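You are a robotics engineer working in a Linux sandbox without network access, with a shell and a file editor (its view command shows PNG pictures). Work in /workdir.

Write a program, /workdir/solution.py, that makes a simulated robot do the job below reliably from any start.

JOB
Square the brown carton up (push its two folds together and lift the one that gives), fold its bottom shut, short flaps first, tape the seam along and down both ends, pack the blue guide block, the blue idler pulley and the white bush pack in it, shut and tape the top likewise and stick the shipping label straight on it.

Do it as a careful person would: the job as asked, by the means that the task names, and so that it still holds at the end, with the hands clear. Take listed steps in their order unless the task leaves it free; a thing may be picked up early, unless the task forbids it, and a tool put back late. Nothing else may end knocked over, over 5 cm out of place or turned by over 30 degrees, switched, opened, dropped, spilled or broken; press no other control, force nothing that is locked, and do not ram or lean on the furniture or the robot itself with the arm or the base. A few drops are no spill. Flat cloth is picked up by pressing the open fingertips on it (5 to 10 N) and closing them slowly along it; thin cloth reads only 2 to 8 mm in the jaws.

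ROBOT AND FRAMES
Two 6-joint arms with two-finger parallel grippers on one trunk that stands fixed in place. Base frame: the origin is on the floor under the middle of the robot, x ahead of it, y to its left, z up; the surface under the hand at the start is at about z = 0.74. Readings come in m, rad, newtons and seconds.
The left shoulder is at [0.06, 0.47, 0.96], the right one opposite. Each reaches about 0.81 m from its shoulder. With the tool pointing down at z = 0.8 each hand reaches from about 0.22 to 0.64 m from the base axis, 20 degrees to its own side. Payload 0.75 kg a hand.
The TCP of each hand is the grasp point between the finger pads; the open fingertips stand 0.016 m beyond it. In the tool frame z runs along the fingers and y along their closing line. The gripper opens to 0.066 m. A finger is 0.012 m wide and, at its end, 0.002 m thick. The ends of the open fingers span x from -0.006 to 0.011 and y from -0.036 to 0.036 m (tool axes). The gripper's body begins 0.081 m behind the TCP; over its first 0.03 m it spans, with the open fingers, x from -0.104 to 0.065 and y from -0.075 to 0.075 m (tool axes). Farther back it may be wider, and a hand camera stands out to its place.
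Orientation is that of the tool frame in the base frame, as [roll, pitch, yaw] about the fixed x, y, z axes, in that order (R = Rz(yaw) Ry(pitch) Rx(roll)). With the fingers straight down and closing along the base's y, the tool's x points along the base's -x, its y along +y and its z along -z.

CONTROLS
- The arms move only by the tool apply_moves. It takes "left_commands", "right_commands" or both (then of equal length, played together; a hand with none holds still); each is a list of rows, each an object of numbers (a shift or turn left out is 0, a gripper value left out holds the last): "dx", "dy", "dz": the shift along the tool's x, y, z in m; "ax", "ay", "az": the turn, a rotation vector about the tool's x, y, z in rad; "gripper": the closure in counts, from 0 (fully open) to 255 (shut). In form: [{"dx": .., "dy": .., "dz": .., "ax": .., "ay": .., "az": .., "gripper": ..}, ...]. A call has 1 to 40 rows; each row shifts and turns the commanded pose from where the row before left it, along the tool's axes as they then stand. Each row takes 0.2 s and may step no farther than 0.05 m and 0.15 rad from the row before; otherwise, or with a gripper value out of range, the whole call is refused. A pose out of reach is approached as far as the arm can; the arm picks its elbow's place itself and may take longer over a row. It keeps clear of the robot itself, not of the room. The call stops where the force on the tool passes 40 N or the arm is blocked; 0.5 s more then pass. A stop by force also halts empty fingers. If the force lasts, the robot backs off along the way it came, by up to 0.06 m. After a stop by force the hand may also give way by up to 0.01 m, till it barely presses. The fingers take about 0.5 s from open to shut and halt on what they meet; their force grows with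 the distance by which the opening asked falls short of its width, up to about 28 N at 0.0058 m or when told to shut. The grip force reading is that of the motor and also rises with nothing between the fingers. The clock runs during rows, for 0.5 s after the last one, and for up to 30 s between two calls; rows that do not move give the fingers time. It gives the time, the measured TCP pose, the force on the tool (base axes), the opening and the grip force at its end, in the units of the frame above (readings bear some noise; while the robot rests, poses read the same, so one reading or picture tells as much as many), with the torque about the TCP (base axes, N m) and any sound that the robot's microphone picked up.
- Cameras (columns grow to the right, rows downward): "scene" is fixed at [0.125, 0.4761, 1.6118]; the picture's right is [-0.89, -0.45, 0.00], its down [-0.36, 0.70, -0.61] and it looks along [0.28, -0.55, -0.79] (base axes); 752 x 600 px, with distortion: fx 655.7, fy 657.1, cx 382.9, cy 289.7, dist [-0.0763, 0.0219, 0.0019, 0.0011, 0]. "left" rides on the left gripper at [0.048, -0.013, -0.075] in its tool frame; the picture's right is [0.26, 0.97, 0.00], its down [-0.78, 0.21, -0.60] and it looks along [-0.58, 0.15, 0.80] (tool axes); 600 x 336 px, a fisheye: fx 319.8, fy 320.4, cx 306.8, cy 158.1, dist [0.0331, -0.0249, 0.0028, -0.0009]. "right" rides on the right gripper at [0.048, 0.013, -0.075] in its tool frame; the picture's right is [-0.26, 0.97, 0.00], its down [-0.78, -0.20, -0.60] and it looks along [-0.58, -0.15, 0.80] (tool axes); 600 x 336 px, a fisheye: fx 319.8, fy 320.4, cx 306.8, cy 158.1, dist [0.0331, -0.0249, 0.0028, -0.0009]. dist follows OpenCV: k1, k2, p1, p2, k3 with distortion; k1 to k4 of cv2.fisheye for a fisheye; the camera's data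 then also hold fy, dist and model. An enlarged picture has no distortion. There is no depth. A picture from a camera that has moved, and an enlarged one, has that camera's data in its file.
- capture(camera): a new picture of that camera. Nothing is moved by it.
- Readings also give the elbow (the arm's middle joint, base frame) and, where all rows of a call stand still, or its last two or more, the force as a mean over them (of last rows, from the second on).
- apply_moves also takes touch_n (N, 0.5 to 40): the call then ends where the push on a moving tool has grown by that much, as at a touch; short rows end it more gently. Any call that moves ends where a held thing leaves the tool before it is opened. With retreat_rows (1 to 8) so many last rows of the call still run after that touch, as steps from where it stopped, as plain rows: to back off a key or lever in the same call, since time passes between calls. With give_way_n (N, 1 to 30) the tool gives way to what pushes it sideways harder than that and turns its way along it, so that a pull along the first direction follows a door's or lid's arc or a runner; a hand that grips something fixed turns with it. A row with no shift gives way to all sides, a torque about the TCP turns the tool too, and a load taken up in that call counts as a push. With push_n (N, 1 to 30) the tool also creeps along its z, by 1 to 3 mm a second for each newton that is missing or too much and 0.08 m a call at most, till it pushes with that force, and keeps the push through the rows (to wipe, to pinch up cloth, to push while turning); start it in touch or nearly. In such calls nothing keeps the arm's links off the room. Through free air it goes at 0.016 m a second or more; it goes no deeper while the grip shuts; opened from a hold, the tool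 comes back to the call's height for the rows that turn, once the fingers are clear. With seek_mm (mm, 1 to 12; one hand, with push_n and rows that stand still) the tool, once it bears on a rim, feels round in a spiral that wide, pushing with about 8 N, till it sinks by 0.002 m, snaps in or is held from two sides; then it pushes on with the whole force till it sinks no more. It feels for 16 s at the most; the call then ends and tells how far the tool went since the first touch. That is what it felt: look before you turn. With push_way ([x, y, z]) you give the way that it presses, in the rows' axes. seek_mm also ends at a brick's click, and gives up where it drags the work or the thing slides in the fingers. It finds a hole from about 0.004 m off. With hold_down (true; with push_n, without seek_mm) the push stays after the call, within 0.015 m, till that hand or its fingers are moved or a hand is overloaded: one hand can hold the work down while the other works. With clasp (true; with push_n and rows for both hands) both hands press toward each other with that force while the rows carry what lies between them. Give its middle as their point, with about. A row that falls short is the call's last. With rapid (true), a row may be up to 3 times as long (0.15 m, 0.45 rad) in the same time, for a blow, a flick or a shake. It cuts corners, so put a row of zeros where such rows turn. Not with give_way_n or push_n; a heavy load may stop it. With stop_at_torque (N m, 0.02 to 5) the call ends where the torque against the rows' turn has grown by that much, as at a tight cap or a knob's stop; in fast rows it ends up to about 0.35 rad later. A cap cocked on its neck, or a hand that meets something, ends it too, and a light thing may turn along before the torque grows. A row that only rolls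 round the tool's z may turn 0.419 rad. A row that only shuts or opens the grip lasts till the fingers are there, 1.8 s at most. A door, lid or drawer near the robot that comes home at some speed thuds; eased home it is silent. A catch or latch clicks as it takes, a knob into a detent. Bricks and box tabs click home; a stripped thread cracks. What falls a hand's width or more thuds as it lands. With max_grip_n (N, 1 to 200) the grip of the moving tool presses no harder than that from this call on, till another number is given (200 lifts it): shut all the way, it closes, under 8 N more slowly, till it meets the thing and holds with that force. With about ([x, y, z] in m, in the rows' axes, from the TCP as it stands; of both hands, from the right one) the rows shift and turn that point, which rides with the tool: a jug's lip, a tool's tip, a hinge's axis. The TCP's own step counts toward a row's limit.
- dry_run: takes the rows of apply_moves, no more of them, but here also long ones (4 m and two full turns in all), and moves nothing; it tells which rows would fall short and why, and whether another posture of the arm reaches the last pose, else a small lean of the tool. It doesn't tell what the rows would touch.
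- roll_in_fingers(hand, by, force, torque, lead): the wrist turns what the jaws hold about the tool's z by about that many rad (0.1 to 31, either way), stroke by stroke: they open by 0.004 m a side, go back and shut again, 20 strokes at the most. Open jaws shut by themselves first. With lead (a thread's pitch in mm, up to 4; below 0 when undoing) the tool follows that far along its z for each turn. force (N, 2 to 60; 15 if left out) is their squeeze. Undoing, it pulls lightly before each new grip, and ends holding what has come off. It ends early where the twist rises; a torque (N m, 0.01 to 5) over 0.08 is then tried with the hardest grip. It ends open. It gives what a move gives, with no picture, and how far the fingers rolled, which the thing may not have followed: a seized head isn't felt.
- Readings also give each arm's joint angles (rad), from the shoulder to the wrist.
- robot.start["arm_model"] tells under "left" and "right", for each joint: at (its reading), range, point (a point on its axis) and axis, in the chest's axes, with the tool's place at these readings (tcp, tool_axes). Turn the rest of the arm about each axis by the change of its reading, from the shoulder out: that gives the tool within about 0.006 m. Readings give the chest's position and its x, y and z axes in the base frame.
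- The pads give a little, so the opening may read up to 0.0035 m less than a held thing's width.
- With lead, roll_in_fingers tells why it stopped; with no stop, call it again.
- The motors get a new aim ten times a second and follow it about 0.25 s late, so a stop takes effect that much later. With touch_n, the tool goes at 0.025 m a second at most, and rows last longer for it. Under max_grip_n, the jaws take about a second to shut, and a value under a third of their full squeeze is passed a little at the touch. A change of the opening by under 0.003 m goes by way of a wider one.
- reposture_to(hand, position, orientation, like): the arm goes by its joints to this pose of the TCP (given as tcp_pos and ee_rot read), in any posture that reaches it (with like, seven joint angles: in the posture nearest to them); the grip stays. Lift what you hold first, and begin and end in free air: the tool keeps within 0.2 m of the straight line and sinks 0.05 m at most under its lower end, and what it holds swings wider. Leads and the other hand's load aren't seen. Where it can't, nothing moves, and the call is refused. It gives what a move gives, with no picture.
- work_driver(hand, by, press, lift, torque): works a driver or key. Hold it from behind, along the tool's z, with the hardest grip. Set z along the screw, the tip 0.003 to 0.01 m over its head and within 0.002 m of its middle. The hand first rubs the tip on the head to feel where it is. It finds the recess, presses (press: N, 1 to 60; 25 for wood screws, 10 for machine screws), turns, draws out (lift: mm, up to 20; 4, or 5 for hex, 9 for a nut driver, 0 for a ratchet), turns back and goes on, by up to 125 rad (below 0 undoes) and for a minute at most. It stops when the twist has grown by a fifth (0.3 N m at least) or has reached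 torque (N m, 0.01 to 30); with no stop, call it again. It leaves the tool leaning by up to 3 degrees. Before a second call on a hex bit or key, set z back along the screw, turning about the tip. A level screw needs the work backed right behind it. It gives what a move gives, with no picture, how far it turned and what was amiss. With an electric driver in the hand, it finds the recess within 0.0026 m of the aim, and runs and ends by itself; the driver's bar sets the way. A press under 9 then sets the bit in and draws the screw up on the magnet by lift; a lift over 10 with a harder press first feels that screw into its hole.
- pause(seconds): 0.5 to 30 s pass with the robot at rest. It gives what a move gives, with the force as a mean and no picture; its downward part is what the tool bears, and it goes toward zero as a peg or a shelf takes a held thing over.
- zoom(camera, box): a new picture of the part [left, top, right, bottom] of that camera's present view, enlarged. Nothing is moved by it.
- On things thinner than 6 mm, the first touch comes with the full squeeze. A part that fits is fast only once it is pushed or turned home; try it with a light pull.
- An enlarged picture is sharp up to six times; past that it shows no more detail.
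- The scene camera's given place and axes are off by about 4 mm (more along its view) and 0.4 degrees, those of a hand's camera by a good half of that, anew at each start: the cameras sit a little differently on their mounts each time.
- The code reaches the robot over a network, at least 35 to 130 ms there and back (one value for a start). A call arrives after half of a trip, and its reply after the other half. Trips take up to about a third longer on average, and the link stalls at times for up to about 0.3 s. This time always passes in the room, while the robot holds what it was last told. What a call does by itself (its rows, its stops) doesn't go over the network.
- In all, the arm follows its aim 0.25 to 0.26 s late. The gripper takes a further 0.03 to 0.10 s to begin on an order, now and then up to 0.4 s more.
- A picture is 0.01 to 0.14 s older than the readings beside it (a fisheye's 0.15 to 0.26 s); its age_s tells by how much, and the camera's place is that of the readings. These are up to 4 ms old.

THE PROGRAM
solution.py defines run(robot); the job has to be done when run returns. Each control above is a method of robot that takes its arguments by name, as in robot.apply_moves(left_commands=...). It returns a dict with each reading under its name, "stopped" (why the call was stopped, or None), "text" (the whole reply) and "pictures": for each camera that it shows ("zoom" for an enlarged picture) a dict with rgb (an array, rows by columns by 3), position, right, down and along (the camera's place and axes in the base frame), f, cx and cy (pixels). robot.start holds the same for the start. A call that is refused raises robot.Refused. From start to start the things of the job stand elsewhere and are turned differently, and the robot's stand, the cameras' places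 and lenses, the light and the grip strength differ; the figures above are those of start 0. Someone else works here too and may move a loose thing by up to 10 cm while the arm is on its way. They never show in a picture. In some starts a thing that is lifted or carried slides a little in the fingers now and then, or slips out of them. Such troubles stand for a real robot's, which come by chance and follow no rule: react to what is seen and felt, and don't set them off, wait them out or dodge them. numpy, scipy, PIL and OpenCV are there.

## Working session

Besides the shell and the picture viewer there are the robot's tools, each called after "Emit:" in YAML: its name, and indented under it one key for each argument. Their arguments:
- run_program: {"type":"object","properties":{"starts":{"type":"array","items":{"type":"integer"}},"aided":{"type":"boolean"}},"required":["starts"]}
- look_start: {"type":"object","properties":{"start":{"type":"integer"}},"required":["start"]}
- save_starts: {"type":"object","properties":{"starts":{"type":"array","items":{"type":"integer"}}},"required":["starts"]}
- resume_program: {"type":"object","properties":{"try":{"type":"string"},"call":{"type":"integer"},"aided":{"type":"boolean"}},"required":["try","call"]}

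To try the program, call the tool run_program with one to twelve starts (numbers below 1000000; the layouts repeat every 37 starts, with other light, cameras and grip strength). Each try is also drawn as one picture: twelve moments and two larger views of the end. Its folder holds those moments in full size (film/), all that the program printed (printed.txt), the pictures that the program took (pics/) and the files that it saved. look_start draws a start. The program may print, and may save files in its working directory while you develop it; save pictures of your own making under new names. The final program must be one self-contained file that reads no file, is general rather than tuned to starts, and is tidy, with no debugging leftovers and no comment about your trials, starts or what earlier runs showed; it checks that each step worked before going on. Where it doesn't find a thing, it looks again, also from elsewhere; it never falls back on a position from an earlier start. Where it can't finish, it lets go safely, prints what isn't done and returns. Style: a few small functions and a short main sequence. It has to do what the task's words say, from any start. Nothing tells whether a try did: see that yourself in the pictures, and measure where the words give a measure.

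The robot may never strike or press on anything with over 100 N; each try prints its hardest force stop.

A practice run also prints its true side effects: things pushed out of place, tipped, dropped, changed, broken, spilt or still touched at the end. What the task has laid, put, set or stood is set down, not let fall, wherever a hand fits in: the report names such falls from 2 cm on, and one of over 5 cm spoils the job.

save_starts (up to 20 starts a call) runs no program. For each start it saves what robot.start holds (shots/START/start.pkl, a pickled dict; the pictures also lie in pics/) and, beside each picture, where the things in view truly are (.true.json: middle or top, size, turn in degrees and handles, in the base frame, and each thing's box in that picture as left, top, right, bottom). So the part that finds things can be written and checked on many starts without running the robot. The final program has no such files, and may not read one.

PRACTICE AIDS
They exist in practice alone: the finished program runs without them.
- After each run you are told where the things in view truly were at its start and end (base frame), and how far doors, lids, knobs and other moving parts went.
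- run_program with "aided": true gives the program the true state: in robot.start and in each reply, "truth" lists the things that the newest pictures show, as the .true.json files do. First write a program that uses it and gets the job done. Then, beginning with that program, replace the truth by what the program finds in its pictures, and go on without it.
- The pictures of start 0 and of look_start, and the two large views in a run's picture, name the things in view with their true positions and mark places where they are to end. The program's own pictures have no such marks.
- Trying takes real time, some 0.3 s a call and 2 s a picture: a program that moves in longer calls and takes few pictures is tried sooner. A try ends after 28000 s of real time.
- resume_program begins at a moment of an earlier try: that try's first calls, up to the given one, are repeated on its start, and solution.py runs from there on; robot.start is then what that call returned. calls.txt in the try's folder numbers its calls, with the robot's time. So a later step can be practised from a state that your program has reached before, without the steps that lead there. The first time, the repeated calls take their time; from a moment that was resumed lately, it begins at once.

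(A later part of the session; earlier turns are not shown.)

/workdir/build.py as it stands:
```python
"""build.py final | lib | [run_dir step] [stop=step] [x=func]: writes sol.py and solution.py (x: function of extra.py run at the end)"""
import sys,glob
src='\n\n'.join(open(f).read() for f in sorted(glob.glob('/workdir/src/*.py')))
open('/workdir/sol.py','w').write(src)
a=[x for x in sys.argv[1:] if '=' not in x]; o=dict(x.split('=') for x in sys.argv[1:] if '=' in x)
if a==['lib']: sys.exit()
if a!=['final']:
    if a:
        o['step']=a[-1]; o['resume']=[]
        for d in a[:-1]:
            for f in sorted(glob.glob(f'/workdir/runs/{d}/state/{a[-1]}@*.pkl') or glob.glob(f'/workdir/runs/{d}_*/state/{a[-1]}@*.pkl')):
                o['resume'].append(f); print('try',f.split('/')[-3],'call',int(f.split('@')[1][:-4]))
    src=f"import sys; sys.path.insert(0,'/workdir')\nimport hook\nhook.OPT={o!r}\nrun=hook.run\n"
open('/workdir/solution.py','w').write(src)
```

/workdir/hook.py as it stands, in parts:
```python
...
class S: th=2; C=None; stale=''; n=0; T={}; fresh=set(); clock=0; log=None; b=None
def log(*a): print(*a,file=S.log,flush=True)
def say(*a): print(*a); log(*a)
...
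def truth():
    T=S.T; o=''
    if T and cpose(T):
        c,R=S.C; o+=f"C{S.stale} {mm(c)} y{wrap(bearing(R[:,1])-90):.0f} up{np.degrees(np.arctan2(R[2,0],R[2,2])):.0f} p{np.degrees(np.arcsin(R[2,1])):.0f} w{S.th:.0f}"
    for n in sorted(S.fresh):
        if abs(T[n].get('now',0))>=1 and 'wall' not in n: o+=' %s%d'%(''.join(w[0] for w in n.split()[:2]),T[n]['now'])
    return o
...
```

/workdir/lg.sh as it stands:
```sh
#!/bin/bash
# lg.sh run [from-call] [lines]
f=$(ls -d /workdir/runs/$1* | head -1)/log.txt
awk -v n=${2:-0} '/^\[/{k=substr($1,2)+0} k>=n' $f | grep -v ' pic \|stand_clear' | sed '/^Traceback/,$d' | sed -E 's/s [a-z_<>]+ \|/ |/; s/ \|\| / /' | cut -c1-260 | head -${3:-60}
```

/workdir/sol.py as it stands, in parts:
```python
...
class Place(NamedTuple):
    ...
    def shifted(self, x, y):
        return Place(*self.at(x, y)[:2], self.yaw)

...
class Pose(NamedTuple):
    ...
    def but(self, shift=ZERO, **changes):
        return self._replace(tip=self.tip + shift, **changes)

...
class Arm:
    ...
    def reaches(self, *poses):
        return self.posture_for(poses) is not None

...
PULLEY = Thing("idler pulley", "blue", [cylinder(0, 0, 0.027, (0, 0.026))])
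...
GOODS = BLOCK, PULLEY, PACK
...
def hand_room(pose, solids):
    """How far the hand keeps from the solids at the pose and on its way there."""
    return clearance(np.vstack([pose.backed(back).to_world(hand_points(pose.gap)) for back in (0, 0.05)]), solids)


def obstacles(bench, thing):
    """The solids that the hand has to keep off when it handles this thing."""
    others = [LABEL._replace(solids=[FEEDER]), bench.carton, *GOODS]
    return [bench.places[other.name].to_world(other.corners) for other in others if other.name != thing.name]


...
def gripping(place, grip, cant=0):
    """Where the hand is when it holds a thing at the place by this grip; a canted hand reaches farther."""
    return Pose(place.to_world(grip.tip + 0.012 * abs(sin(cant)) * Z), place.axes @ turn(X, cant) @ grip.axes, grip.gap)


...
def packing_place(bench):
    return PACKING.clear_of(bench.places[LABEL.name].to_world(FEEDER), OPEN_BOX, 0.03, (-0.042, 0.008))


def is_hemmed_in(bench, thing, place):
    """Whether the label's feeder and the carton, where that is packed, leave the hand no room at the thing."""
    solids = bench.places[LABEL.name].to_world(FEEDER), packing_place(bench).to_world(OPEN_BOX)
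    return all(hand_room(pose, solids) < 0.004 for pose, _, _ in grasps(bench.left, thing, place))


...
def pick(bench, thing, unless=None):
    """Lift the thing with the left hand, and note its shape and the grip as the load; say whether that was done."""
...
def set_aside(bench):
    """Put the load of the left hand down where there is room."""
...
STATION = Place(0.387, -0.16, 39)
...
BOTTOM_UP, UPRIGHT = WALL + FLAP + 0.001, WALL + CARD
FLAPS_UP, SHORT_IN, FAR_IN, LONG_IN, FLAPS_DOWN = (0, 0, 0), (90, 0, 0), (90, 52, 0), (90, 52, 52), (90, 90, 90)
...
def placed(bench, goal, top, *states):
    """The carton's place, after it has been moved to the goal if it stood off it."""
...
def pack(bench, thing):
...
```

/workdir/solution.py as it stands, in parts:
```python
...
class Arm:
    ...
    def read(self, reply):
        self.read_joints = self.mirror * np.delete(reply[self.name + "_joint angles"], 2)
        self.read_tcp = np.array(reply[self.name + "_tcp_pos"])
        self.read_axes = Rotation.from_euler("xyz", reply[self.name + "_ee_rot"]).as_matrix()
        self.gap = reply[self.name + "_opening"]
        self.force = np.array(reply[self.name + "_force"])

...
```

Emit:
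run_program:
  starts: [74,99,104,110]

```text
start 74: the program ran to its end; ended at 1236 s after 475 calls; force stops 0; side effects: none; picture: runs/111_start74/film.png
truly, at the start (base frame, m): brown carton middle [0.42, -0.065, 0.742], turned -90.0 degrees; blue guide block middle [0.428, 0.128, 0.754], turned 54.0 degrees; brown carton inside top [0.375, -0.065, 0.828], turned -90.0 degrees; blue idler pulley middle [0.288, 0.258, 0.753], turned -99.0 degrees; white bush pack middle [0.464, 0.295, 0.755], turned 99.0 degrees; shipping label middle [0.535, 0.17, 0.815], turned -90.0 degrees; brown carton front bottom flap middle [0.326, -0.065, 0.742], turned to 0.0 degrees (shut 90.0, open 0.0); brown carton left bottom flap middle [0.33, -0.03, 0.749], turned to 0.0 degrees (shut 90.0, open 0.0); brown carton back bottom flap middle [0.326, -0.235, 0.752], turned to 0.0 degrees (shut 90.0, open 0.0); brown carton left wall middle [0.42, -0.03, 0.749], turned to 2.0 degrees (shut 90.0, open 0.0); brown carton back wall middle [0.42, -0.235, 0.752], turned to 178.0 degrees (shut 90.0, open 0.0); brown carton front top flap middle [0.514, -0.065, 0.742], turned to 0.0 degrees (shut 90.0, open 0.0); brown carton left top flap middle [0.51, -0.03, 0.749], turned to 0.0 degrees (shut 90.0, open 0.0); brown carton back top flap middle [0.514, -0.235, 0.752], turned to 0.0 degrees (shut 90.0, open 0.0); label feeder middle [0.561, 0.17, 0.777], turned -90.0 degrees; red tape gun middle [0.434, -0.486, 0.769], turned 10.0 degrees
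truly, at the end (base frame, m): brown carton middle [0.467, -0.104, 0.792], turned -52.0 degrees; shipping label middle [0.432, -0.135, 0.845], turned -143.0 degrees; red tape gun middle [0.431, -0.484, 0.769], turned 8.0 degrees; brown carton right top flap middle [0.446, -0.221, 0.839], turned to 90.0 degrees (shut 90.0, open 0.0); brown carton back top flap middle [0.365, -0.186, 0.843], turned to 90.1 degrees (shut 90.0, open 0.0); brown carton back wall middle [0.331, -0.213, 0.792], turned to 91.2 degrees (shut 90.0, open 0.0); brown carton right wall middle [0.473, -0.255, 0.792], turned to 88.8 degrees (shut 90.0, open 0.0); brown carton front top flap middle [0.432, -0.13, 0.843], turned to 90.3 degrees (shut 90.0, open 0.0); brown carton left top flap middle [0.351, -0.096, 0.839], turned to 90.8 degrees (shut 90.0, open 0.0)
truly, parts that move: brown carton front bottom flap turns from 90 (shut) to 0 (open) degrees: 0 at the start, 0 to 90.3 on the way, 90 at the end; brown carton left bottom flap turns from 90 (shut) to 0 (open) degrees: 0 at the start, 0 to 149.7 on the way, 89.7 at the end; brown carton back bottom flap turns from 90 (shut) to 0 (open) degrees: 0 at the start, 0 to 90.5 on the way, 90 at the end; brown carton left wall turns from 90 (shut) to 0 (open) degrees: 2 at the start, 2 to 135 on the way, 88.8 at the end; brown carton back wall turns from 90 (shut) to 0 (open) degrees: 178 at the start, 45 to 178 on the way, 91.2 at the end; brown carton front top flap turns from 90 (shut) to 0 (open) degrees: 0 at the start, -0.2 to 90.3 on the way, 90.3 at the end; brown carton left top flap turns from 90 (shut) to 0 (open) degrees: 0 at the start, 0 to 149.3 on the way, 90.8 at the end; brown carton back top flap turns from 90 (shut) to 0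 (open) degrees: 0 at the start, -1.7 to 90.3 on the way, 90.1 at the end

start 99: the program ran to its end; ended at 1184 s after 484 calls; force stops 0; side effects: none; picture: runs/111_start99/film.png
truly, at the start (base frame, m): brown carton middle [0.332, -0.137, 0.742], turned -73.0 degrees; blue guide block middle [0.444, 0.079, 0.754], turned -110.0 degrees; brown carton inside top [0.289, -0.15, 0.828], turned -73.0 degrees; blue idler pulley middle [0.309, 0.186, 0.753], turned 127.0 degrees; white bush pack middle [0.29, 0.067, 0.755], turned 4.0 degrees; shipping label middle [0.597, 0.09, 0.815], turned -57.0 degrees; brown carton left wall middle [0.322, -0.103, 0.749], turned to 2.0 degrees (shut 90.0, open 0.0); brown carton front top flap middle [0.422, -0.11, 0.742], turned to 0.0 degrees (shut 90.0, open 0.0); brown carton left top flap middle [0.408, -0.077, 0.749], turned to 0.0 degrees (shut 90.0, open 0.0); brown carton back wall middle [0.38, -0.3, 0.752], turned to 178.0 degrees (shut 90.0, open 0.0); brown carton back top flap middle [0.47, -0.273, 0.752], turned to 0.0 degrees (shut 90.0, open 0.0); brown carton left bottom flap middle [0.236, -0.129, 0.749], turned to 0.0 degrees (shut 90.0, open 0.0); brown carton front bottom flap middle [0.242, -0.164, 0.742], turned to 0.0 degrees (shut 90.0, open 0.0); brown carton back bottom flap middle [0.291, -0.327, 0.752], turned to 0.0 degrees (shut 90.0, open 0.0); label feeder middle [0.618, 0.104, 0.777], turned -57.0 degrees
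truly, at the end (base frame, m): brown carton middle [0.461, -0.115, 0.792], turned -53.0 degrees; shipping label middle [0.428, -0.143, 0.845], turned -143.0 degrees; red tape gun middle [0.449, -0.576, 0.769], turned -9.0 degrees; brown carton right top flap middle [0.44, -0.232, 0.839], turned to 90.0 degrees (shut 90.0, open 0.0); brown carton back top flap middle [0.359, -0.197, 0.843], turned to 90.1 degrees (shut 90.0, open 0.0); brown carton back wall middle [0.325, -0.223, 0.792], turned to 91.2 degrees (shut 90.0, open 0.0); brown carton right wall middle [0.467, -0.266, 0.792], turned to 88.8 degrees (shut 90.0, open 0.0); brown carton front top flap middle [0.426, -0.141, 0.843], turned to 90.3 degrees (shut 90.0, open 0.0); brown carton left top flap middle [0.346, -0.106, 0.838], turned to 91.6 degrees (shut 90.0, open 0.0)
truly, parts that move: brown carton left wall turns from 90 (shut) to 0 (open) degrees: 2 at the start, 2 to 134.6 on the way, 88.8 at the end; brown carton front top flap turns from 90 (shut) to 0 (open) degrees: 0 at the start, -0.2 to 90.4 on the way, 90.3 at the end; brown carton left top flap turns from 90 (shut) to 0 (open) degrees: 0 at the start, 0 to 150.2 on the way, 91.6 at the end; brown carton back wall turns from 90 (shut) to 0 (open) degrees: 178 at the start, 45.4 to 178 on the way, 91.2 at the end; brown carton back top flap turns from 90 (shut) to 0 (open) degrees: 0 at the start, -0.7 to 90.3 on the way, 90.1 at the end; brown carton left bottom flap turns from 90 (shut) to 0 (open) degrees: 0 at the start, 0 to 150.2 on the way, 89.8 at the end; brown carton front bottom flap turns from 90 (shut) to 0 (open) degrees: 0 at the start, 0 to 90.3 on the way, 90 at the end; brown carton back bottom flap turns from 90 (shut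) to 0 (open) degrees: 0 at the start, 0 to 90.4 on the way, 90 at the end

start 104: the program ran to its end; ended at 1249 s after 504 calls; force stops 0; side effects: none; picture: runs/111_start104/film.png
truly, at the start (base frame, m): brown carton middle [0.423, -0.138, 0.742], turned -106.0 degrees; blue guide block middle [0.348, 0.309, 0.754], turned 80.0 degrees; brown carton inside top [0.38, -0.126, 0.828], turned -106.0 degrees; blue idler pulley middle [0.406, 0.065, 0.753], turned 160.0 degrees; white bush pack middle [0.43, 0.149, 0.755], turned 168.0 degrees; shipping label middle [0.584, 0.081, 0.815], turned -99.0 degrees; brown carton left bottom flap middle [0.347, -0.079, 0.749], turned to 0.0 degrees (shut 90.0, open 0.0); brown carton front bottom flap middle [0.333, -0.112, 0.742], turned to 0.0 degrees (shut 90.0, open 0.0); brown carton left wall middle [0.433, -0.105, 0.749], turned to 2.0 degrees (shut 90.0, open 0.0); brown carton back bottom flap middle [0.285, -0.275, 0.752], turned to 0.0 degrees (shut 90.0, open 0.0); brown carton back wall middle [0.375, -0.302, 0.752], turned to 178.0 degrees (shut 90.0, open 0.0); brown carton left top flap middle [0.519, -0.13, 0.749], turned to 0.0 degrees (shut 90.0, open 0.0); brown carton front top flap middle [0.513, -0.165, 0.742], turned to 0.0 degrees (shut 90.0, open 0.0); brown carton right bottom flap middle [0.279, -0.31, 0.745], turned to -0.0 degrees (shut 90.0, open 0.0); brown carton right wall middle [0.365, -0.335, 0.745], turned to 2.0 degrees (shut 90.0, open 0.0); label feeder middle [0.609, 0.077, 0.777], turned -99.0 degrees
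truly, at the end (base frame, m): brown carton middle [0.465, -0.106, 0.792], turned -52.0 degrees; shipping label middle [0.429, -0.131, 0.845], turned -141.0 degrees; brown carton right top flap middle [0.446, -0.223, 0.839], turned to 90.0 degrees (shut 90.0, open 0.0); brown carton back top flap middle [0.364, -0.189, 0.843], turned to 90.0 degrees (shut 90.0, open 0.0); brown carton back wall middle [0.33, -0.216, 0.792], turned to 91.2 degrees (shut 90.0, open 0.0); brown carton right wall middle [0.473, -0.257, 0.792], turned to 88.8 degrees (shut 90.0, open 0.0); red tape gun middle [0.538, -0.518, 0.769], turned 26.0 degrees; brown carton front top flap middle [0.431, -0.133, 0.843], turned to 90.3 degrees (shut 90.0, open 0.0); brown carton left top flap middle [0.35, -0.099, 0.838], turned to 91.9 degrees (shut 90.0, open 0.0)
truly, parts that move: brown carton left bottom flap turns from 90 (shut) to 0 (open) degrees: 0 at the start, 0 to 150.9 on the way, 89.8 at the end; brown carton front bottom flap turns from 90 (shut) to 0 (open) degrees: 0 at the start, 0 to 90.3 on the way, 90 at the end; brown carton left wall turns from 90 (shut) to 0 (open) degrees: 2 at the start, 2 to 135 on the way, 88.8 at the end; brown carton back bottom flap turns from 90 (shut) to 0 (open) degrees: 0 at the start, 0 to 90.5 on the way, 90 at the end; brown carton back wall turns from 90 (shut) to 0 (open) degrees: 178 at the start, 45 to 178 on the way, 91.2 at the end; brown carton left top flap turns from 90 (shut) to 0 (open) degrees: 0 at the start, 0 to 150.8 on the way, 91.9 at the end; brown carton front top flap turns from 90 (shut) to 0 (open) degrees: 0 at the start, -0.4 to 90.4 on the way, 90.3 at the end; brown carton right bottom flap turns from 90 (shut) to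 0 (open) degrees: -0 at the start, -0 to 158.7 on the way, 89.7 at the end

start 110: the program ran to its end; ended at 1270 s after 512 calls; force stops 0; side effects: none; picture: runs/111_start110/film.png
truly, at the start (base frame, m): brown carton middle [0.385, -0.167, 0.742], turned -79.0 degrees; blue guide block middle [0.477, 0.075, 0.754], turned 43.0 degrees; brown carton inside top [0.342, -0.176, 0.828], turned -79.0 degrees; blue idler pulley middle [0.326, 0.017, 0.753], turned -51.0 degrees; white bush pack middle [0.464, 0.192, 0.755], turned 165.0 degrees; shipping label middle [0.631, 0.084, 0.815], turned -114.0 degrees; brown carton back wall middle [0.418, -0.334, 0.752], turned to 178.0 degrees (shut 90.0, open 0.0); brown carton back bottom flap middle [0.325, -0.352, 0.752], turned to 0.0 degrees (shut 90.0, open 0.0); brown carton left wall middle [0.379, -0.133, 0.749], turned to 2.0 degrees (shut 90.0, open 0.0); brown carton back top flap middle [0.51, -0.316, 0.752], turned to 0.0 degrees (shut 90.0, open 0.0); brown carton front bottom flap middle [0.293, -0.185, 0.742], turned to 0.0 degrees (shut 90.0, open 0.0); brown carton front top flap middle [0.478, -0.15, 0.742], turned to 0.0 degrees (shut 90.0, open 0.0); brown carton left bottom flap middle [0.29, -0.15, 0.749], turned to 0.0 degrees (shut 90.0, open 0.0); brown carton left top flap middle [0.467, -0.116, 0.749], turned to 0.0 degrees (shut 90.0, open 0.0)
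truly, at the end (base frame, m): brown carton middle [0.458, -0.107, 0.792], turned -52.0 degrees; shipping label middle [0.428, -0.136, 0.845], turned -141.0 degrees; brown carton right top flap middle [0.439, -0.226, 0.835], turned to 95.5 degrees (shut 90.0, open 0.0); brown carton back top flap middle [0.359, -0.192, 0.843], turned to 90.2 degrees (shut 90.0, open 0.0); brown carton back wall middle [0.325, -0.219, 0.792], turned to 92.0 degrees (shut 90.0, open 0.0); brown carton right wall middle [0.466, -0.259, 0.792], turned to 88.0 degrees (shut 90.0, open 0.0); brown carton front top flap middle [0.424, -0.134, 0.843], turned to 90.3 degrees (shut 90.0, open 0.0); red tape gun middle [0.598, -0.586, 0.769], turned 16.0 degrees; brown carton left top flap middle [0.344, -0.1, 0.838], turned to 91.8 degrees (shut 90.0, open 0.0)
truly, parts that move: brown carton back wall turns from 90 (shut) to 0 (open) degrees: 178 at the start, 45 to 178 on the way, 92 at the end; brown carton back bottom flap turns from 90 (shut) to 0 (open) degrees: 0 at the start, 0 to 90.4 on the way, 90 at the end; brown carton left wall turns from 90 (shut) to 0 (open) degrees: 2 at the start, 2 to 135 on the way, 88 at the end; brown carton back top flap turns from 90 (shut) to 0 (open) degrees: 0 at the start, -1.5 to 90.4 on the way, 90.2 at the end; brown carton front bottom flap turns from 90 (shut) to 0 (open) degrees: 0 at the start, 0 to 90.3 on the way, 90 at the end; brown carton front top flap turns from 90 (shut) to 0 (open) degrees: 0 at the start, -0.4 to 90.4 on the way, 90.3 at the end; brown carton left bottom flap turns from 90 (shut) to 0 (open) degrees: 0 at the start, 0 to 150.4 on the way, 89.7 at the end; brown carton left top flap turns from 90 (shut) to 0 (open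) degrees: 0 at the start, 0 to 150.5 on the way, 91.8 at the end
```

```bash
cd /workdir && cp solution.py tmp/fallback_111.py && python3 - <<'EOF'
import glob,re,collections
n=0
for f in sorted(glob.glob('runs/09[6-9]_*/log.txt')+glob.glob('runs/1[01][0-9]_*/log.txt')):
    L=open(f).read().split('\n'); step=''
    if '===== 0' not in L[0]: continue
    n+=1; o=[]
    for i,l in enumerate(L):
        if l.startswith('====='): step=l.split()[1]
        if 'left the tool' in l:
            h='l' if 'left hand' in l else 'r'; m=re.search(r'\| '+h+r' (\S+)',L[i+1]); o.append(f"{step}:{l.split()[3].split('<')[0]}@{m and m[1]}")
    if o: print(f.split('/')[1],*o)
print(n)
EOF
cat extra.py | head -40
```

```text
096_start29 2:pick@476,37,867
096_start34 6:lay_gun@592,-431,1011
101_start23 6:run_tape@None
102_start20 6:lay_gun@569,-512,941
102_start23 6:lay_gun@581,-406,1035
107_start23 2:pick@290,136,875
107_start35 8:pick@437,332,857
107_start36 8:pick@524,286,866
109_start22 7:run_tape@355,-721,808
109_start35 7:run_tape@None 14:run_tape@None
109_start40 14:lay_gun@557,-411,1017
109_start41 7:run_tape@None
109_start43 11:pick@420,238,867
109_start44 10:pick@412,213,866 11:pick@533,286,865
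109_start45 2:pick@314,52,847
109_start46 7:lay_gun@575,-356,1110
110_start48 7:run_tape@455,-650,808 11:pick@282,240,871 14:lay_gun@560,-409,1012
110_start49 2:lay_gun@454,-639,777
58
from hook import *
def ends(b,top=BOTTOM_UP):
    p=b.places['carton']
    for a in b.arms:
        t=p.at(0,a.side*.12,top-.04)
        for d,h,x,r in itertools.product((.14,.1),(.12,.16,.2),(0,-.06,-.12,.06),(0,40,-40,90,-90)):
            pose=eye_pose(a,t+p.axes@(x,a.side*d,h),t,r)
            if a.reaches(pose) and pose.tip[2]>TABLE+top+.02: break
        log('eye',d,h,x,r); b.travel({a:[pose]},HIGH); b.look(a); b.stand_clear([a],WHOLE_TABLE)

def drops(b):
    import hook,sol
    a=b.right; _f=sol.fetch_gun
    def f(b,s,p):
        g=S.T['red tape gun']; say('  FETCH',S.n,s.roll,mm(p[:2]),round(p.yaw),'true',g['yaw'],g['tilt']); _f(b,s,p)
    sol.fetch_gun=f; top=UPRIGHT if b.carton.size[2]<.18 else BOTTOM_UP
    for share in eval(hook.OPT.get('shares','1,.6,.8,.4')):
        take_gun(b); p=b.places['carton']
        goal=rolling(GUN_HOLD,p,top,-.19,.07,90); q=a.posture_for(sum((t+l for t,l,_ in tape_ways(GUN_HOLD,p,top)),[goal]))
        b.travel({a:[a.forward(a.aim_joints+share*(q-a.aim_joints)).but(gap=SHUT,push=4*Z)]},TABLE)
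        b.move({a:[a.aim.but(gap=.034)]*4}); b.move({a:[a.aim.but(gap=OPEN)]*4}); say('DROPPED',share)
        take_gun(b); lay_gun(b,GUN_PARK)
```

```bash
cd /workdir && cat >> extra.py <<'EOF'

def crowd(b):
    import hook,sol
    _s=sol.free_spot
    for th,(x,y,yaw) in zip(GOODS,((.02,.175,90),(.125,.09,0),(.06,.16,0))):
        p=packing_place(b).shifted(x,y); p=p._replace(yaw=p.yaw+yaw)
        pick(b,th); opts=[(q,gripping(q,b.load[1])) for q in (p._replace(yaw=p.yaw+k) for k in range(0,360,180 if th is not PULLEY else 20))]
        sol.free_spot=lambda *a:max((o for o in opts if b.left.reaches(o[1],o[1].but(.12*Z))),key=lambda o:hand_room(o[1],obstacles(b,th)[:1]))
        load=b.load; set_aside_far=sol.free_spot; sol.free_spot=_s; set_aside(b)
        placed(b,STATION,UPRIGHT,FLAPS_UP); pick(b,th)
        opts=[(q,gripping(q,b.load[1])) for q in (p._replace(yaw=p.yaw+k) for k in range(0,360,180 if th is not PULLEY else 20))]
        sol.free_spot=set_aside_far; set_aside(b); sol.free_spot=_s
        say('PUT',th.name,S.n,is_hemmed_in(b,th,b.places[th.name])); pack(b,th); say('PACKED',S.n,truth())
EOF
python3 build.py 110_start47 9 stop=9 x=crowd
```

```text
try 110_start47 call 298
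```

Emit:
resume_program:
  try: "110_start47"
  call: 298
  aided: true

```text
start 47: the program ran to its end; ended at 1374 s after 299 calls; force stops 1, the hardest at 40 N; side effects: none; picture: runs/112_start47/film.png
truly, at the start (base frame, m): brown carton middle [0.463, -0.055, 0.742], turned -71.0 degrees; blue guide block middle [0.474, 0.188, 0.754], turned -166.0 degrees; brown carton inside top [0.421, -0.07, 0.828], turned -71.0 degrees; blue idler pulley middle [0.444, 0.338, 0.753], turned -171.0 degrees; white bush pack middle [0.34, 0.189, 0.755], turned 127.0 degrees; shipping label middle [0.634, 0.123, 0.815], turned -105.0 degrees; brown carton left bottom flap middle [0.367, -0.051, 0.749], turned to 0.0 degrees (shut 90.0, open 0.0); brown carton front bottom flap middle [0.374, -0.086, 0.742], turned to 0.0 degrees (shut 90.0, open 0.0); brown carton left wall middle [0.452, -0.022, 0.749], turned to 2.0 degrees (shut 90.0, open 0.0); brown carton back bottom flap middle [0.429, -0.246, 0.752], turned to 0.0 degrees (shut 90.0, open 0.0); brown carton left top flap middle [0.537, 0.007, 0.749], turned to 0.0 degrees (shut 90.0, open 0.0); brown carton front top flap middle [0.552, -0.025, 0.742], turned to 0.0 degrees (shut 90.0, open 0.0); brown carton back wall middle [0.518, -0.216, 0.752], turned to 178.0 degrees (shut 90.0, open 0.0); brown carton right bottom flap middle [0.444, -0.278, 0.745], turned to -0.0 degrees (shut 90.0, open 0.0); brown carton right wall middle [0.529, -0.25, 0.745], turned to 2.0 degrees (shut 90.0, open 0.0); brown carton back top flap middle [0.607, -0.186, 0.752], turned to 0.0 degrees (shut 90.0, open 0.0)
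truly, at the end (base frame, m): brown carton middle [0.454, 0.03, 0.792], turned -70.0 degrees; blue guide block middle [0.414, 0.012, 0.761], turned 20.0 degrees; brown carton inside top [0.373, 0.0, 0.748], turned -70.0 degrees; blue idler pulley middle [0.347, -0.05, 0.76], turned -85.0 degrees; white bush pack middle [0.333, 0.011, 0.761], turned -69.0 degrees; shipping label middle [0.634, 0.123, 0.815], turned -105.0 degrees; brown carton back top flap middle [0.293, -0.034, 0.886], turned to -0.2 degrees (shut 90.0, open 0.0); brown carton left top flap middle [0.333, 0.111, 0.882], turned to 1.4 degrees (shut 90.0, open 0.0); brown carton front top flap middle [0.454, 0.029, 0.886], turned to 1.0 degrees (shut 90.0, open 0.0); brown carton right top flap middle [0.415, -0.116, 0.882], turned to 1.2 degrees (shut 90.0, open 0.0); brown carton back wall middle [0.293, -0.034, 0.792], turned to 91.9 degrees (shut 90.0, open 0.0); brown carton left wall middle [0.332, 0.112, 0.792], turned to 88.1 degrees (shut 90.0, open 0.0); brown carton left bottom flap middle [0.348, 0.072, 0.745], turned to 89.7 degrees (shut 90.0, open 0.0); brown carton back bottom flap middle [0.333, -0.019, 0.742], turned to 90.0 degrees (shut 90.0, open 0.0); brown carton right wall middle [0.415, -0.117, 0.792], turned to 88.1 degrees (shut 90.0, open 0.0); brown carton front bottom flap middle [0.414, 0.015, 0.742], turned to 90.0 degrees (shut 90.0, open 0.0)
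truly, parts that move: brown carton left bottom flap turns from 90 (shut) to 0 (open) degrees: 0 at the start, 0 to 150.6 on the way, 89.7 at the end; brown carton front bottom flap turns from 90 (shut) to 0 (open) degrees: 0 at the start, 0 to 90.4 on the way, 90 at the end; brown carton left wall turns from 90 (shut) to 0 (open) degrees: 2 at the start, 2 to 135 on the way, 88.1 at the end; brown carton back bottom flap turns from 90 (shut) to 0 (open) degrees: 0 at the start, 0 to 90.6 on the way, 90 at the end; brown carton left top flap turns from 90 (shut) to 0 (open) degrees: 0 at the start, -0.1 to 1.5 on the way, 1.4 at the end; brown carton front top flap turns from 90 (shut) to 0 (open) degrees: 0 at the start, -0.6 to 3 on the way, 1 at the end; brown carton back wall turns from 90 (shut) to 0 (open) degrees: 178 at the start, 45 to 178 on the way, 91.9 at the end; brown carton right bottom flap turns from 90 (shut) to 0 (open) degrees: -0 at the start, -0 to 158.4 on the way, 89.7 at the end
PUT guide block 341 False
  ! call 353 carry<shift stopped in row 5 (left hand): the force on the tool passed its limit at 40 N {}
PACKED 413 C 373,-3,792 y18 up90 p0 w88 bb90 fb90 ft1 lb89 rb89 rt1
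PUT idler pulley 457 False
PACKED 517 C 364,-3,792 y23 up90 p0 w88 bb90 fb90 ft1 lb89 lt1 rb89 rt1
PUT bush pack 561 False
PACKED 597 C 373,-2,792 y20 up90 p0 w88 bb90 fb90 ft1 lb89 lt1 rt1
DONE 1374s call 597 C 373,-2,792 y20 up90 p0 w88 bb90 fb90 ft1 lb89 lt1 rt1
```

```bash
cd /workdir && ./lg.sh 112_ 350 6 | cut -c1-170; awk '/^\[/{k=substr($1,2)+0; if(k>355&&k<517&&$2!="pic"){split($3,a,"<"); if(a[1]!=p) printf "%d:%s ",k,a[1]; p=a[1]}}' runs/112_*/log.txt | sed 's/[0-9]*:stand_clear //g; s/[0-9]*:settle //g; s/[0-9]*:fold_up //g'
```

```text
[350] 803 | l 311,-64,814 e -0,-2,-1 f -12,15,3 o60 | r 469,-259,812 e 1,-0,-2 f 8,-12,6 o0 C 391,-164,792 y38 up90 p-0 w88 bb90 fb90 ft1 lb90 rb92
[351] 807 | l 327,116,825 e 0,-2,-1 f -2,7,-2 o60 | r 414,-119,821 e 1,-1,-5 f 6,-11,-2 o0 <block 43,61,-49 t20> C 371,-4,803 y20 up90 p0 w88 bb90 fb90 ft1 lb90 rb92
[352] 808 | l 334,116,824 e 7,-2,14 f -12,21,25 o56 | r 417,-120,811 e 4,-2,2 f -1,-19,10 o0 <block 44,58,-50 t22> C 375,-5,798 y19 up90 p3 w88 bb90 fb90 ft1 lb90 rb92
  ! call 353 carry<shift stopped in row 5 (left hand): the force on the tool passed its limit at 40 N {}
[353] 810 | l 329,117,825 e 0,0,0 f 0,0,1 o60 | r 417,-122,816 e 0,0,0 f -1,-0,1 o0 C 373,-6,792 y19 up90 p0 w88 bb90 fb90 ft1 lb90 rb92
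    see carton190/0 404,-11 y20.5 m0.82 ERR 2,0 y-0.6
357:look_closely 361:carry 362:held 365:carry 369:look_closely 375:look_closely 378:hover_and_look 383:pick 387:set_aside 395:look_closely 401:hover_and_look 404:pick 407:pick 409:stow 417:look_closely 420:hover_and_look 423:pick 427:set_aside 433:look_closely 437:carry 438:held 441:carry 447:hover_and_look 450:pick 453:pick 455:set_aside 461:look_closely 465:carry 466:held 469:carry 473:look_closely 479:look_closely 482:hover_and_look 485:pick 489:set_aside 495:look_closely 501:look_closely 504:hover_and_look 507:pick 511:pick 513:stow 
```

```bash
cd /workdir && python3 build.py
```

```text
(no output)
```

Emit:
run_program:
  starts: [112,113,114,115,116,117,118,119,120,126,127,129]
  aided: true

```text
start 112: the program ran to its end; ended at 1311 s after 545 calls; force stops 1, the hardest at 40 N; side effects: none; picture: runs/113_start112/film.png
truly, at the start (base frame, m): brown carton middle [0.45, -0.155, 0.742], turned -90.0 degrees; blue guide block middle [0.378, 0.03, 0.754], turned -68.0 degrees; brown carton inside top [0.406, -0.155, 0.828], turned -90.0 degrees; blue idler pulley middle [0.316, 0.17, 0.753], turned -32.0 degrees; white bush pack middle [0.354, 0.281, 0.755], turned -55.0 degrees; shipping label middle [0.543, 0.147, 0.815], turned -96.0 degrees; brown carton front bottom flap middle [0.356, -0.156, 0.742], turned to 0.0 degrees (shut 90.0, open 0.0); brown carton left bottom flap middle [0.36, -0.12, 0.749], turned to 0.0 degrees (shut 90.0, open 0.0); brown carton left wall middle [0.45, -0.12, 0.749], turned to 2.0 degrees (shut 90.0, open 0.0); brown carton back bottom flap middle [0.357, -0.325, 0.752], turned to 0.0 degrees (shut 90.0, open 0.0); brown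 carton back wall middle [0.451, -0.325, 0.752], turned to 178.0 degrees (shut 90.0, open 0.0); brown carton right bottom flap middle [0.361, -0.361, 0.745], turned to -0.0 degrees (shut 90.0, open 0.0); brown carton left top flap middle [0.54, -0.119, 0.749], turned to 0.0 degrees (shut 90.0, open 0.0); brown carton front top flap middle [0.544, -0.155, 0.742], turned to 0.0 degrees (shut 90.0, open 0.0); brown carton right wall middle [0.451, -0.36, 0.745], turned to 2.0 degrees (shut 90.0, open 0.0); label feeder middle [0.569, 0.145, 0.777], turned -96.0 degrees
truly, at the end (base frame, m): brown carton middle [0.468, -0.105, 0.792], turned -52.0 degrees; shipping label middle [0.437, -0.136, 0.845], turned -143.0 degrees; red tape gun middle [0.51, -0.511, 0.769], turned 3.0 degrees; brown carton right top flap middle [0.448, -0.222, 0.839], turned to 90.0 degrees (shut 90.0, open 0.0); brown carton right wall middle [0.475, -0.256, 0.792], turned to 88.8 degrees (shut 90.0, open 0.0); brown carton back top flap middle [0.367, -0.188, 0.843], turned to 90.0 degrees (shut 90.0, open 0.0); brown carton back wall middle [0.333, -0.214, 0.792], turned to 91.2 degrees (shut 90.0, open 0.0); brown carton front top flap middle [0.433, -0.132, 0.843], turned to 90.3 degrees (shut 90.0, open 0.0); brown carton left top flap middle [0.352, -0.097, 0.838], turned to 91.3 degrees (shut 90.0, open 0.0)
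truly, parts that move: brown carton front bottom flap turns from 90 (shut) to 0 (open) degrees: 0 at the start, 0 to 90.3 on the way, 90 at the end; brown carton left bottom flap turns from 90 (shut) to 0 (open) degrees: 0 at the start, 0 to 149.5 on the way, 89.8 at the end; brown carton left wall turns from 90 (shut) to 0 (open) degrees: 2 at the start, 2 to 135 on the way, 88.8 at the end; brown carton back bottom flap turns from 90 (shut) to 0 (open) degrees: 0 at the start, 0 to 90.5 on the way, 90 at the end; brown carton back wall turns from 90 (shut) to 0 (open) degrees: 178 at the start, 45 to 178 on the way, 91.2 at the end; brown carton right bottom flap turns from 90 (shut) to 0 (open) degrees: -0 at the start, -0 to 156.5 on the way, 89.7 at the end; brown carton left top flap turns from 90 (shut) to 0 (open) degrees: 0 at the start, 0 to 150.1 on the way, 91.3 at the end; brown carton front top flap turns from 90 (shut) to 0 (open) degrees: 0 at the start, -0.1 to 90.4 on the way, 90.3 at the end
  ! call 438 lay_gun<put_gun stopped in row 30 (right hand): the held thing left the tool {'heard': 'thud'}
  ! call 540 lay_gun<put_gun stopped in row 12 (right hand): the force on the tool passed its limit at 40 N {}
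DONE 1311s call 545 C 400,-160,792 y38 up90 p0 w89 bt90 ft90 lt91 rt90

start 113: the program ran to its end; ended at 1375 s after 533 calls; force stops 0; side effects: none; picture: runs/113_start113/film.png
truly, at the start (base frame, m): brown carton middle [0.467, -0.154, 0.742], turned -82.0 degrees; blue guide block middle [0.414, 0.124, 0.754], turned -44.0 degrees; brown carton inside top [0.423, -0.161, 0.828], turned -82.0 degrees; blue idler pulley middle [0.547, 0.26, 0.753], turned 0.0 degrees; white bush pack middle [0.551, 0.092, 0.755], turned 87.0 degrees; shipping label middle [0.646, 0.09, 0.815], turned -75.0 degrees; brown carton left bottom flap middle [0.373, -0.133, 0.749], turned to 0.0 degrees (shut 90.0, open 0.0); brown carton front bottom flap middle [0.374, -0.168, 0.742], turned to 0.0 degrees (shut 90.0, open 0.0); brown carton left wall middle [0.462, -0.12, 0.749], turned to 2.0 degrees (shut 90.0, open 0.0); brown carton back bottom flap middle [0.399, -0.336, 0.752], turned to 0.0 degrees (shut 90.0, open 0.0); brown carton right bottom flap middle [0.408, -0.37, 0.745], turned to -0.0 degrees (shut 90.0, open 0.0); brown carton back wall middle [0.492, -0.322, 0.752], turned to 178.0 degrees (shut 90.0, open 0.0); brown carton left top flap middle [0.551, -0.107, 0.749], turned to 0.0 degrees (shut 90.0, open 0.0); brown carton right wall middle [0.497, -0.357, 0.745], turned to 2.0 degrees (shut 90.0, open 0.0); brown carton front top flap middle [0.56, -0.141, 0.742], turned to 0.0 degrees (shut 90.0, open 0.0); label feeder middle [0.671, 0.097, 0.777], turned -75.0 degrees
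truly, at the end (base frame, m): brown carton middle [0.457, -0.105, 0.792], turned -51.0 degrees; shipping label middle [0.423, -0.139, 0.845], turned -142.0 degrees; red tape gun middle [0.631, -0.541, 0.769], turned 5.0 degrees; brown carton right wall middle [0.468, -0.256, 0.792], turned to 88.8 degrees (shut 90.0, open 0.0); brown carton right top flap middle [0.44, -0.223, 0.839], turned to 90.0 degrees (shut 90.0, open 0.0); brown carton back top flap middle [0.358, -0.19, 0.843], turned to 90.0 degrees (shut 90.0, open 0.0); brown carton back wall middle [0.325, -0.217, 0.792], turned to 91.2 degrees (shut 90.0, open 0.0); brown carton front top flap middle [0.423, -0.132, 0.843], turned to 90.3 degrees (shut 90.0, open 0.0)
truly, parts that move: brown carton left bottom flap turns from 90 (shut) to 0 (open) degrees: 0 at the start, 0 to 149.6 on the way, 89.8 at the end; brown carton front bottom flap turns from 90 (shut) to 0 (open) degrees: 0 at the start, 0 to 90.4 on the way, 90 at the end; brown carton left wall turns from 90 (shut) to 0 (open) degrees: 2 at the start, 2 to 135 on the way, 88.8 at the end; brown carton back bottom flap turns from 90 (shut) to 0 (open) degrees: 0 at the start, 0 to 90.5 on the way, 90 at the end; brown carton right bottom flap turns from 90 (shut) to 0 (open) degrees: -0 at the start, -0 to 155.9 on the way, 89.8 at the end; brown carton back wall turns from 90 (shut) to 0 (open) degrees: 178 at the start, 45 to 178 on the way, 91.2 at the end; brown carton left top flap turns from 90 (shut) to 0 (open) degrees: 0 at the start, 0 to 149.8 on the way, 91.3 at the end; brown carton right wall turns from 90 (shut) to 0 (open) degrees: 2 at the start, 2 to 135 on the way, 88.8 at the end
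DONE 1375s call 533 C 391,-161,792 y39 up90 p0 w89 bt90 ft90 rt90

start 114: the program ran to its end; ended at 1235 s after 522 calls; force stops 0; side effects: none; picture: runs/113_start114/film.png
truly, at the start (base frame, m): brown carton middle [0.49, -0.172, 0.742], turned -75.0 degrees; blue guide block middle [0.449, 0.083, 0.754], turned -141.0 degrees; brown carton inside top [0.447, -0.184, 0.828], turned -75.0 degrees; blue idler pulley middle [0.318, 0.234, 0.753], turned 58.0 degrees; white bush pack middle [0.319, 0.038, 0.755], turned -160.0 degrees; shipping label middle [0.576, 0.068, 0.815], turned -78.0 degrees; brown carton left bottom flap middle [0.394, -0.161, 0.749], turned to 0.0 degrees (shut 90.0, open 0.0); brown carton front bottom flap middle [0.399, -0.196, 0.742], turned to 0.0 degrees (shut 90.0, open 0.0); brown carton left wall middle [0.481, -0.138, 0.749], turned to 2.0 degrees (shut 90.0, open 0.0); brown carton back bottom flap middle [0.442, -0.36, 0.752], turned to 0.0 degrees (shut 90.0, open 0.0); label feeder middle [0.601, 0.074, 0.777], turned -78.0 degrees; brown carton right bottom flap middle [0.455, -0.393, 0.745], turned to -0.0 degrees (shut 90.0, open 0.0); brown carton back wall middle [0.533, -0.336, 0.752], turned to 178.0 degrees (shut 90.0, open 0.0); brown carton left top flap middle [0.568, -0.115, 0.749], turned to 0.0 degrees (shut 90.0, open 0.0); brown carton right wall middle [0.542, -0.371, 0.745], turned to 2.0 degrees (shut 90.0, open 0.0); brown carton front top flap middle [0.581, -0.148, 0.742], turned to 0.0 degrees (shut 90.0, open 0.0)
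truly, at the end (base frame, m): brown carton middle [0.467, -0.112, 0.792], turned -52.0 degrees; shipping label middle [0.436, -0.148, 0.845], turned -142.0 degrees; red tape gun middle [0.492, -0.619, 0.769], turned -2.0 degrees; brown carton right wall middle [0.475, -0.263, 0.792], turned to 88.8 degrees (shut 90.0, open 0.0); brown carton right top flap middle [0.448, -0.229, 0.839], turned to 90.1 degrees (shut 90.0, open 0.0); brown carton back top flap middle [0.367, -0.195, 0.843], turned to 90.0 degrees (shut 90.0, open 0.0); brown carton back wall middle [0.333, -0.222, 0.792], turned to 91.2 degrees (shut 90.0, open 0.0); leaflet middle [0.8, -0.381, 0.873], turned -93.0 degrees
truly, parts that move: brown carton left bottom flap turns from 90 (shut) to 0 (open) degrees: 0 at the start, 0 to 150.2 on the way, 89.7 at the end; brown carton front bottom flap turns from 90 (shut) to 0 (open) degrees: 0 at the start, 0 to 90.3 on the way, 90 at the end; brown carton left wall turns from 90 (shut) to 0 (open) degrees: 2 at the start, 2 to 135 on the way, 88.8 at the end; brown carton back bottom flap turns from 90 (shut) to 0 (open) degrees: 0 at the start, 0 to 90.5 on the way, 90 at the end; brown carton right bottom flap turns from 90 (shut) to 0 (open) degrees: -0 at the start, -0 to 157.5 on the way, 89.7 at the end; brown carton back wall turns from 90 (shut) to 0 (open) degrees: 178 at the start, 45 to 178 on the way, 91.2 at the end; brown carton left top flap turns from 90 (shut) to 0 (open) degrees: 0 at the start, 0 to 150.2 on the way, 91.6 at the end; brown carton right wall turns from 90 (shut) to 0 (open) degrees: 2 at the start, 2 to 135 on the way, 88.8 at the end
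DONE 1235s call 522 C 400,-167,792 y38 up90 p0 w89 bt90 rt90

start 115: the program ran to its end; ended at 1363 s after 539 calls; force stops 0; side effects: none; picture: runs/113_start115/film.png
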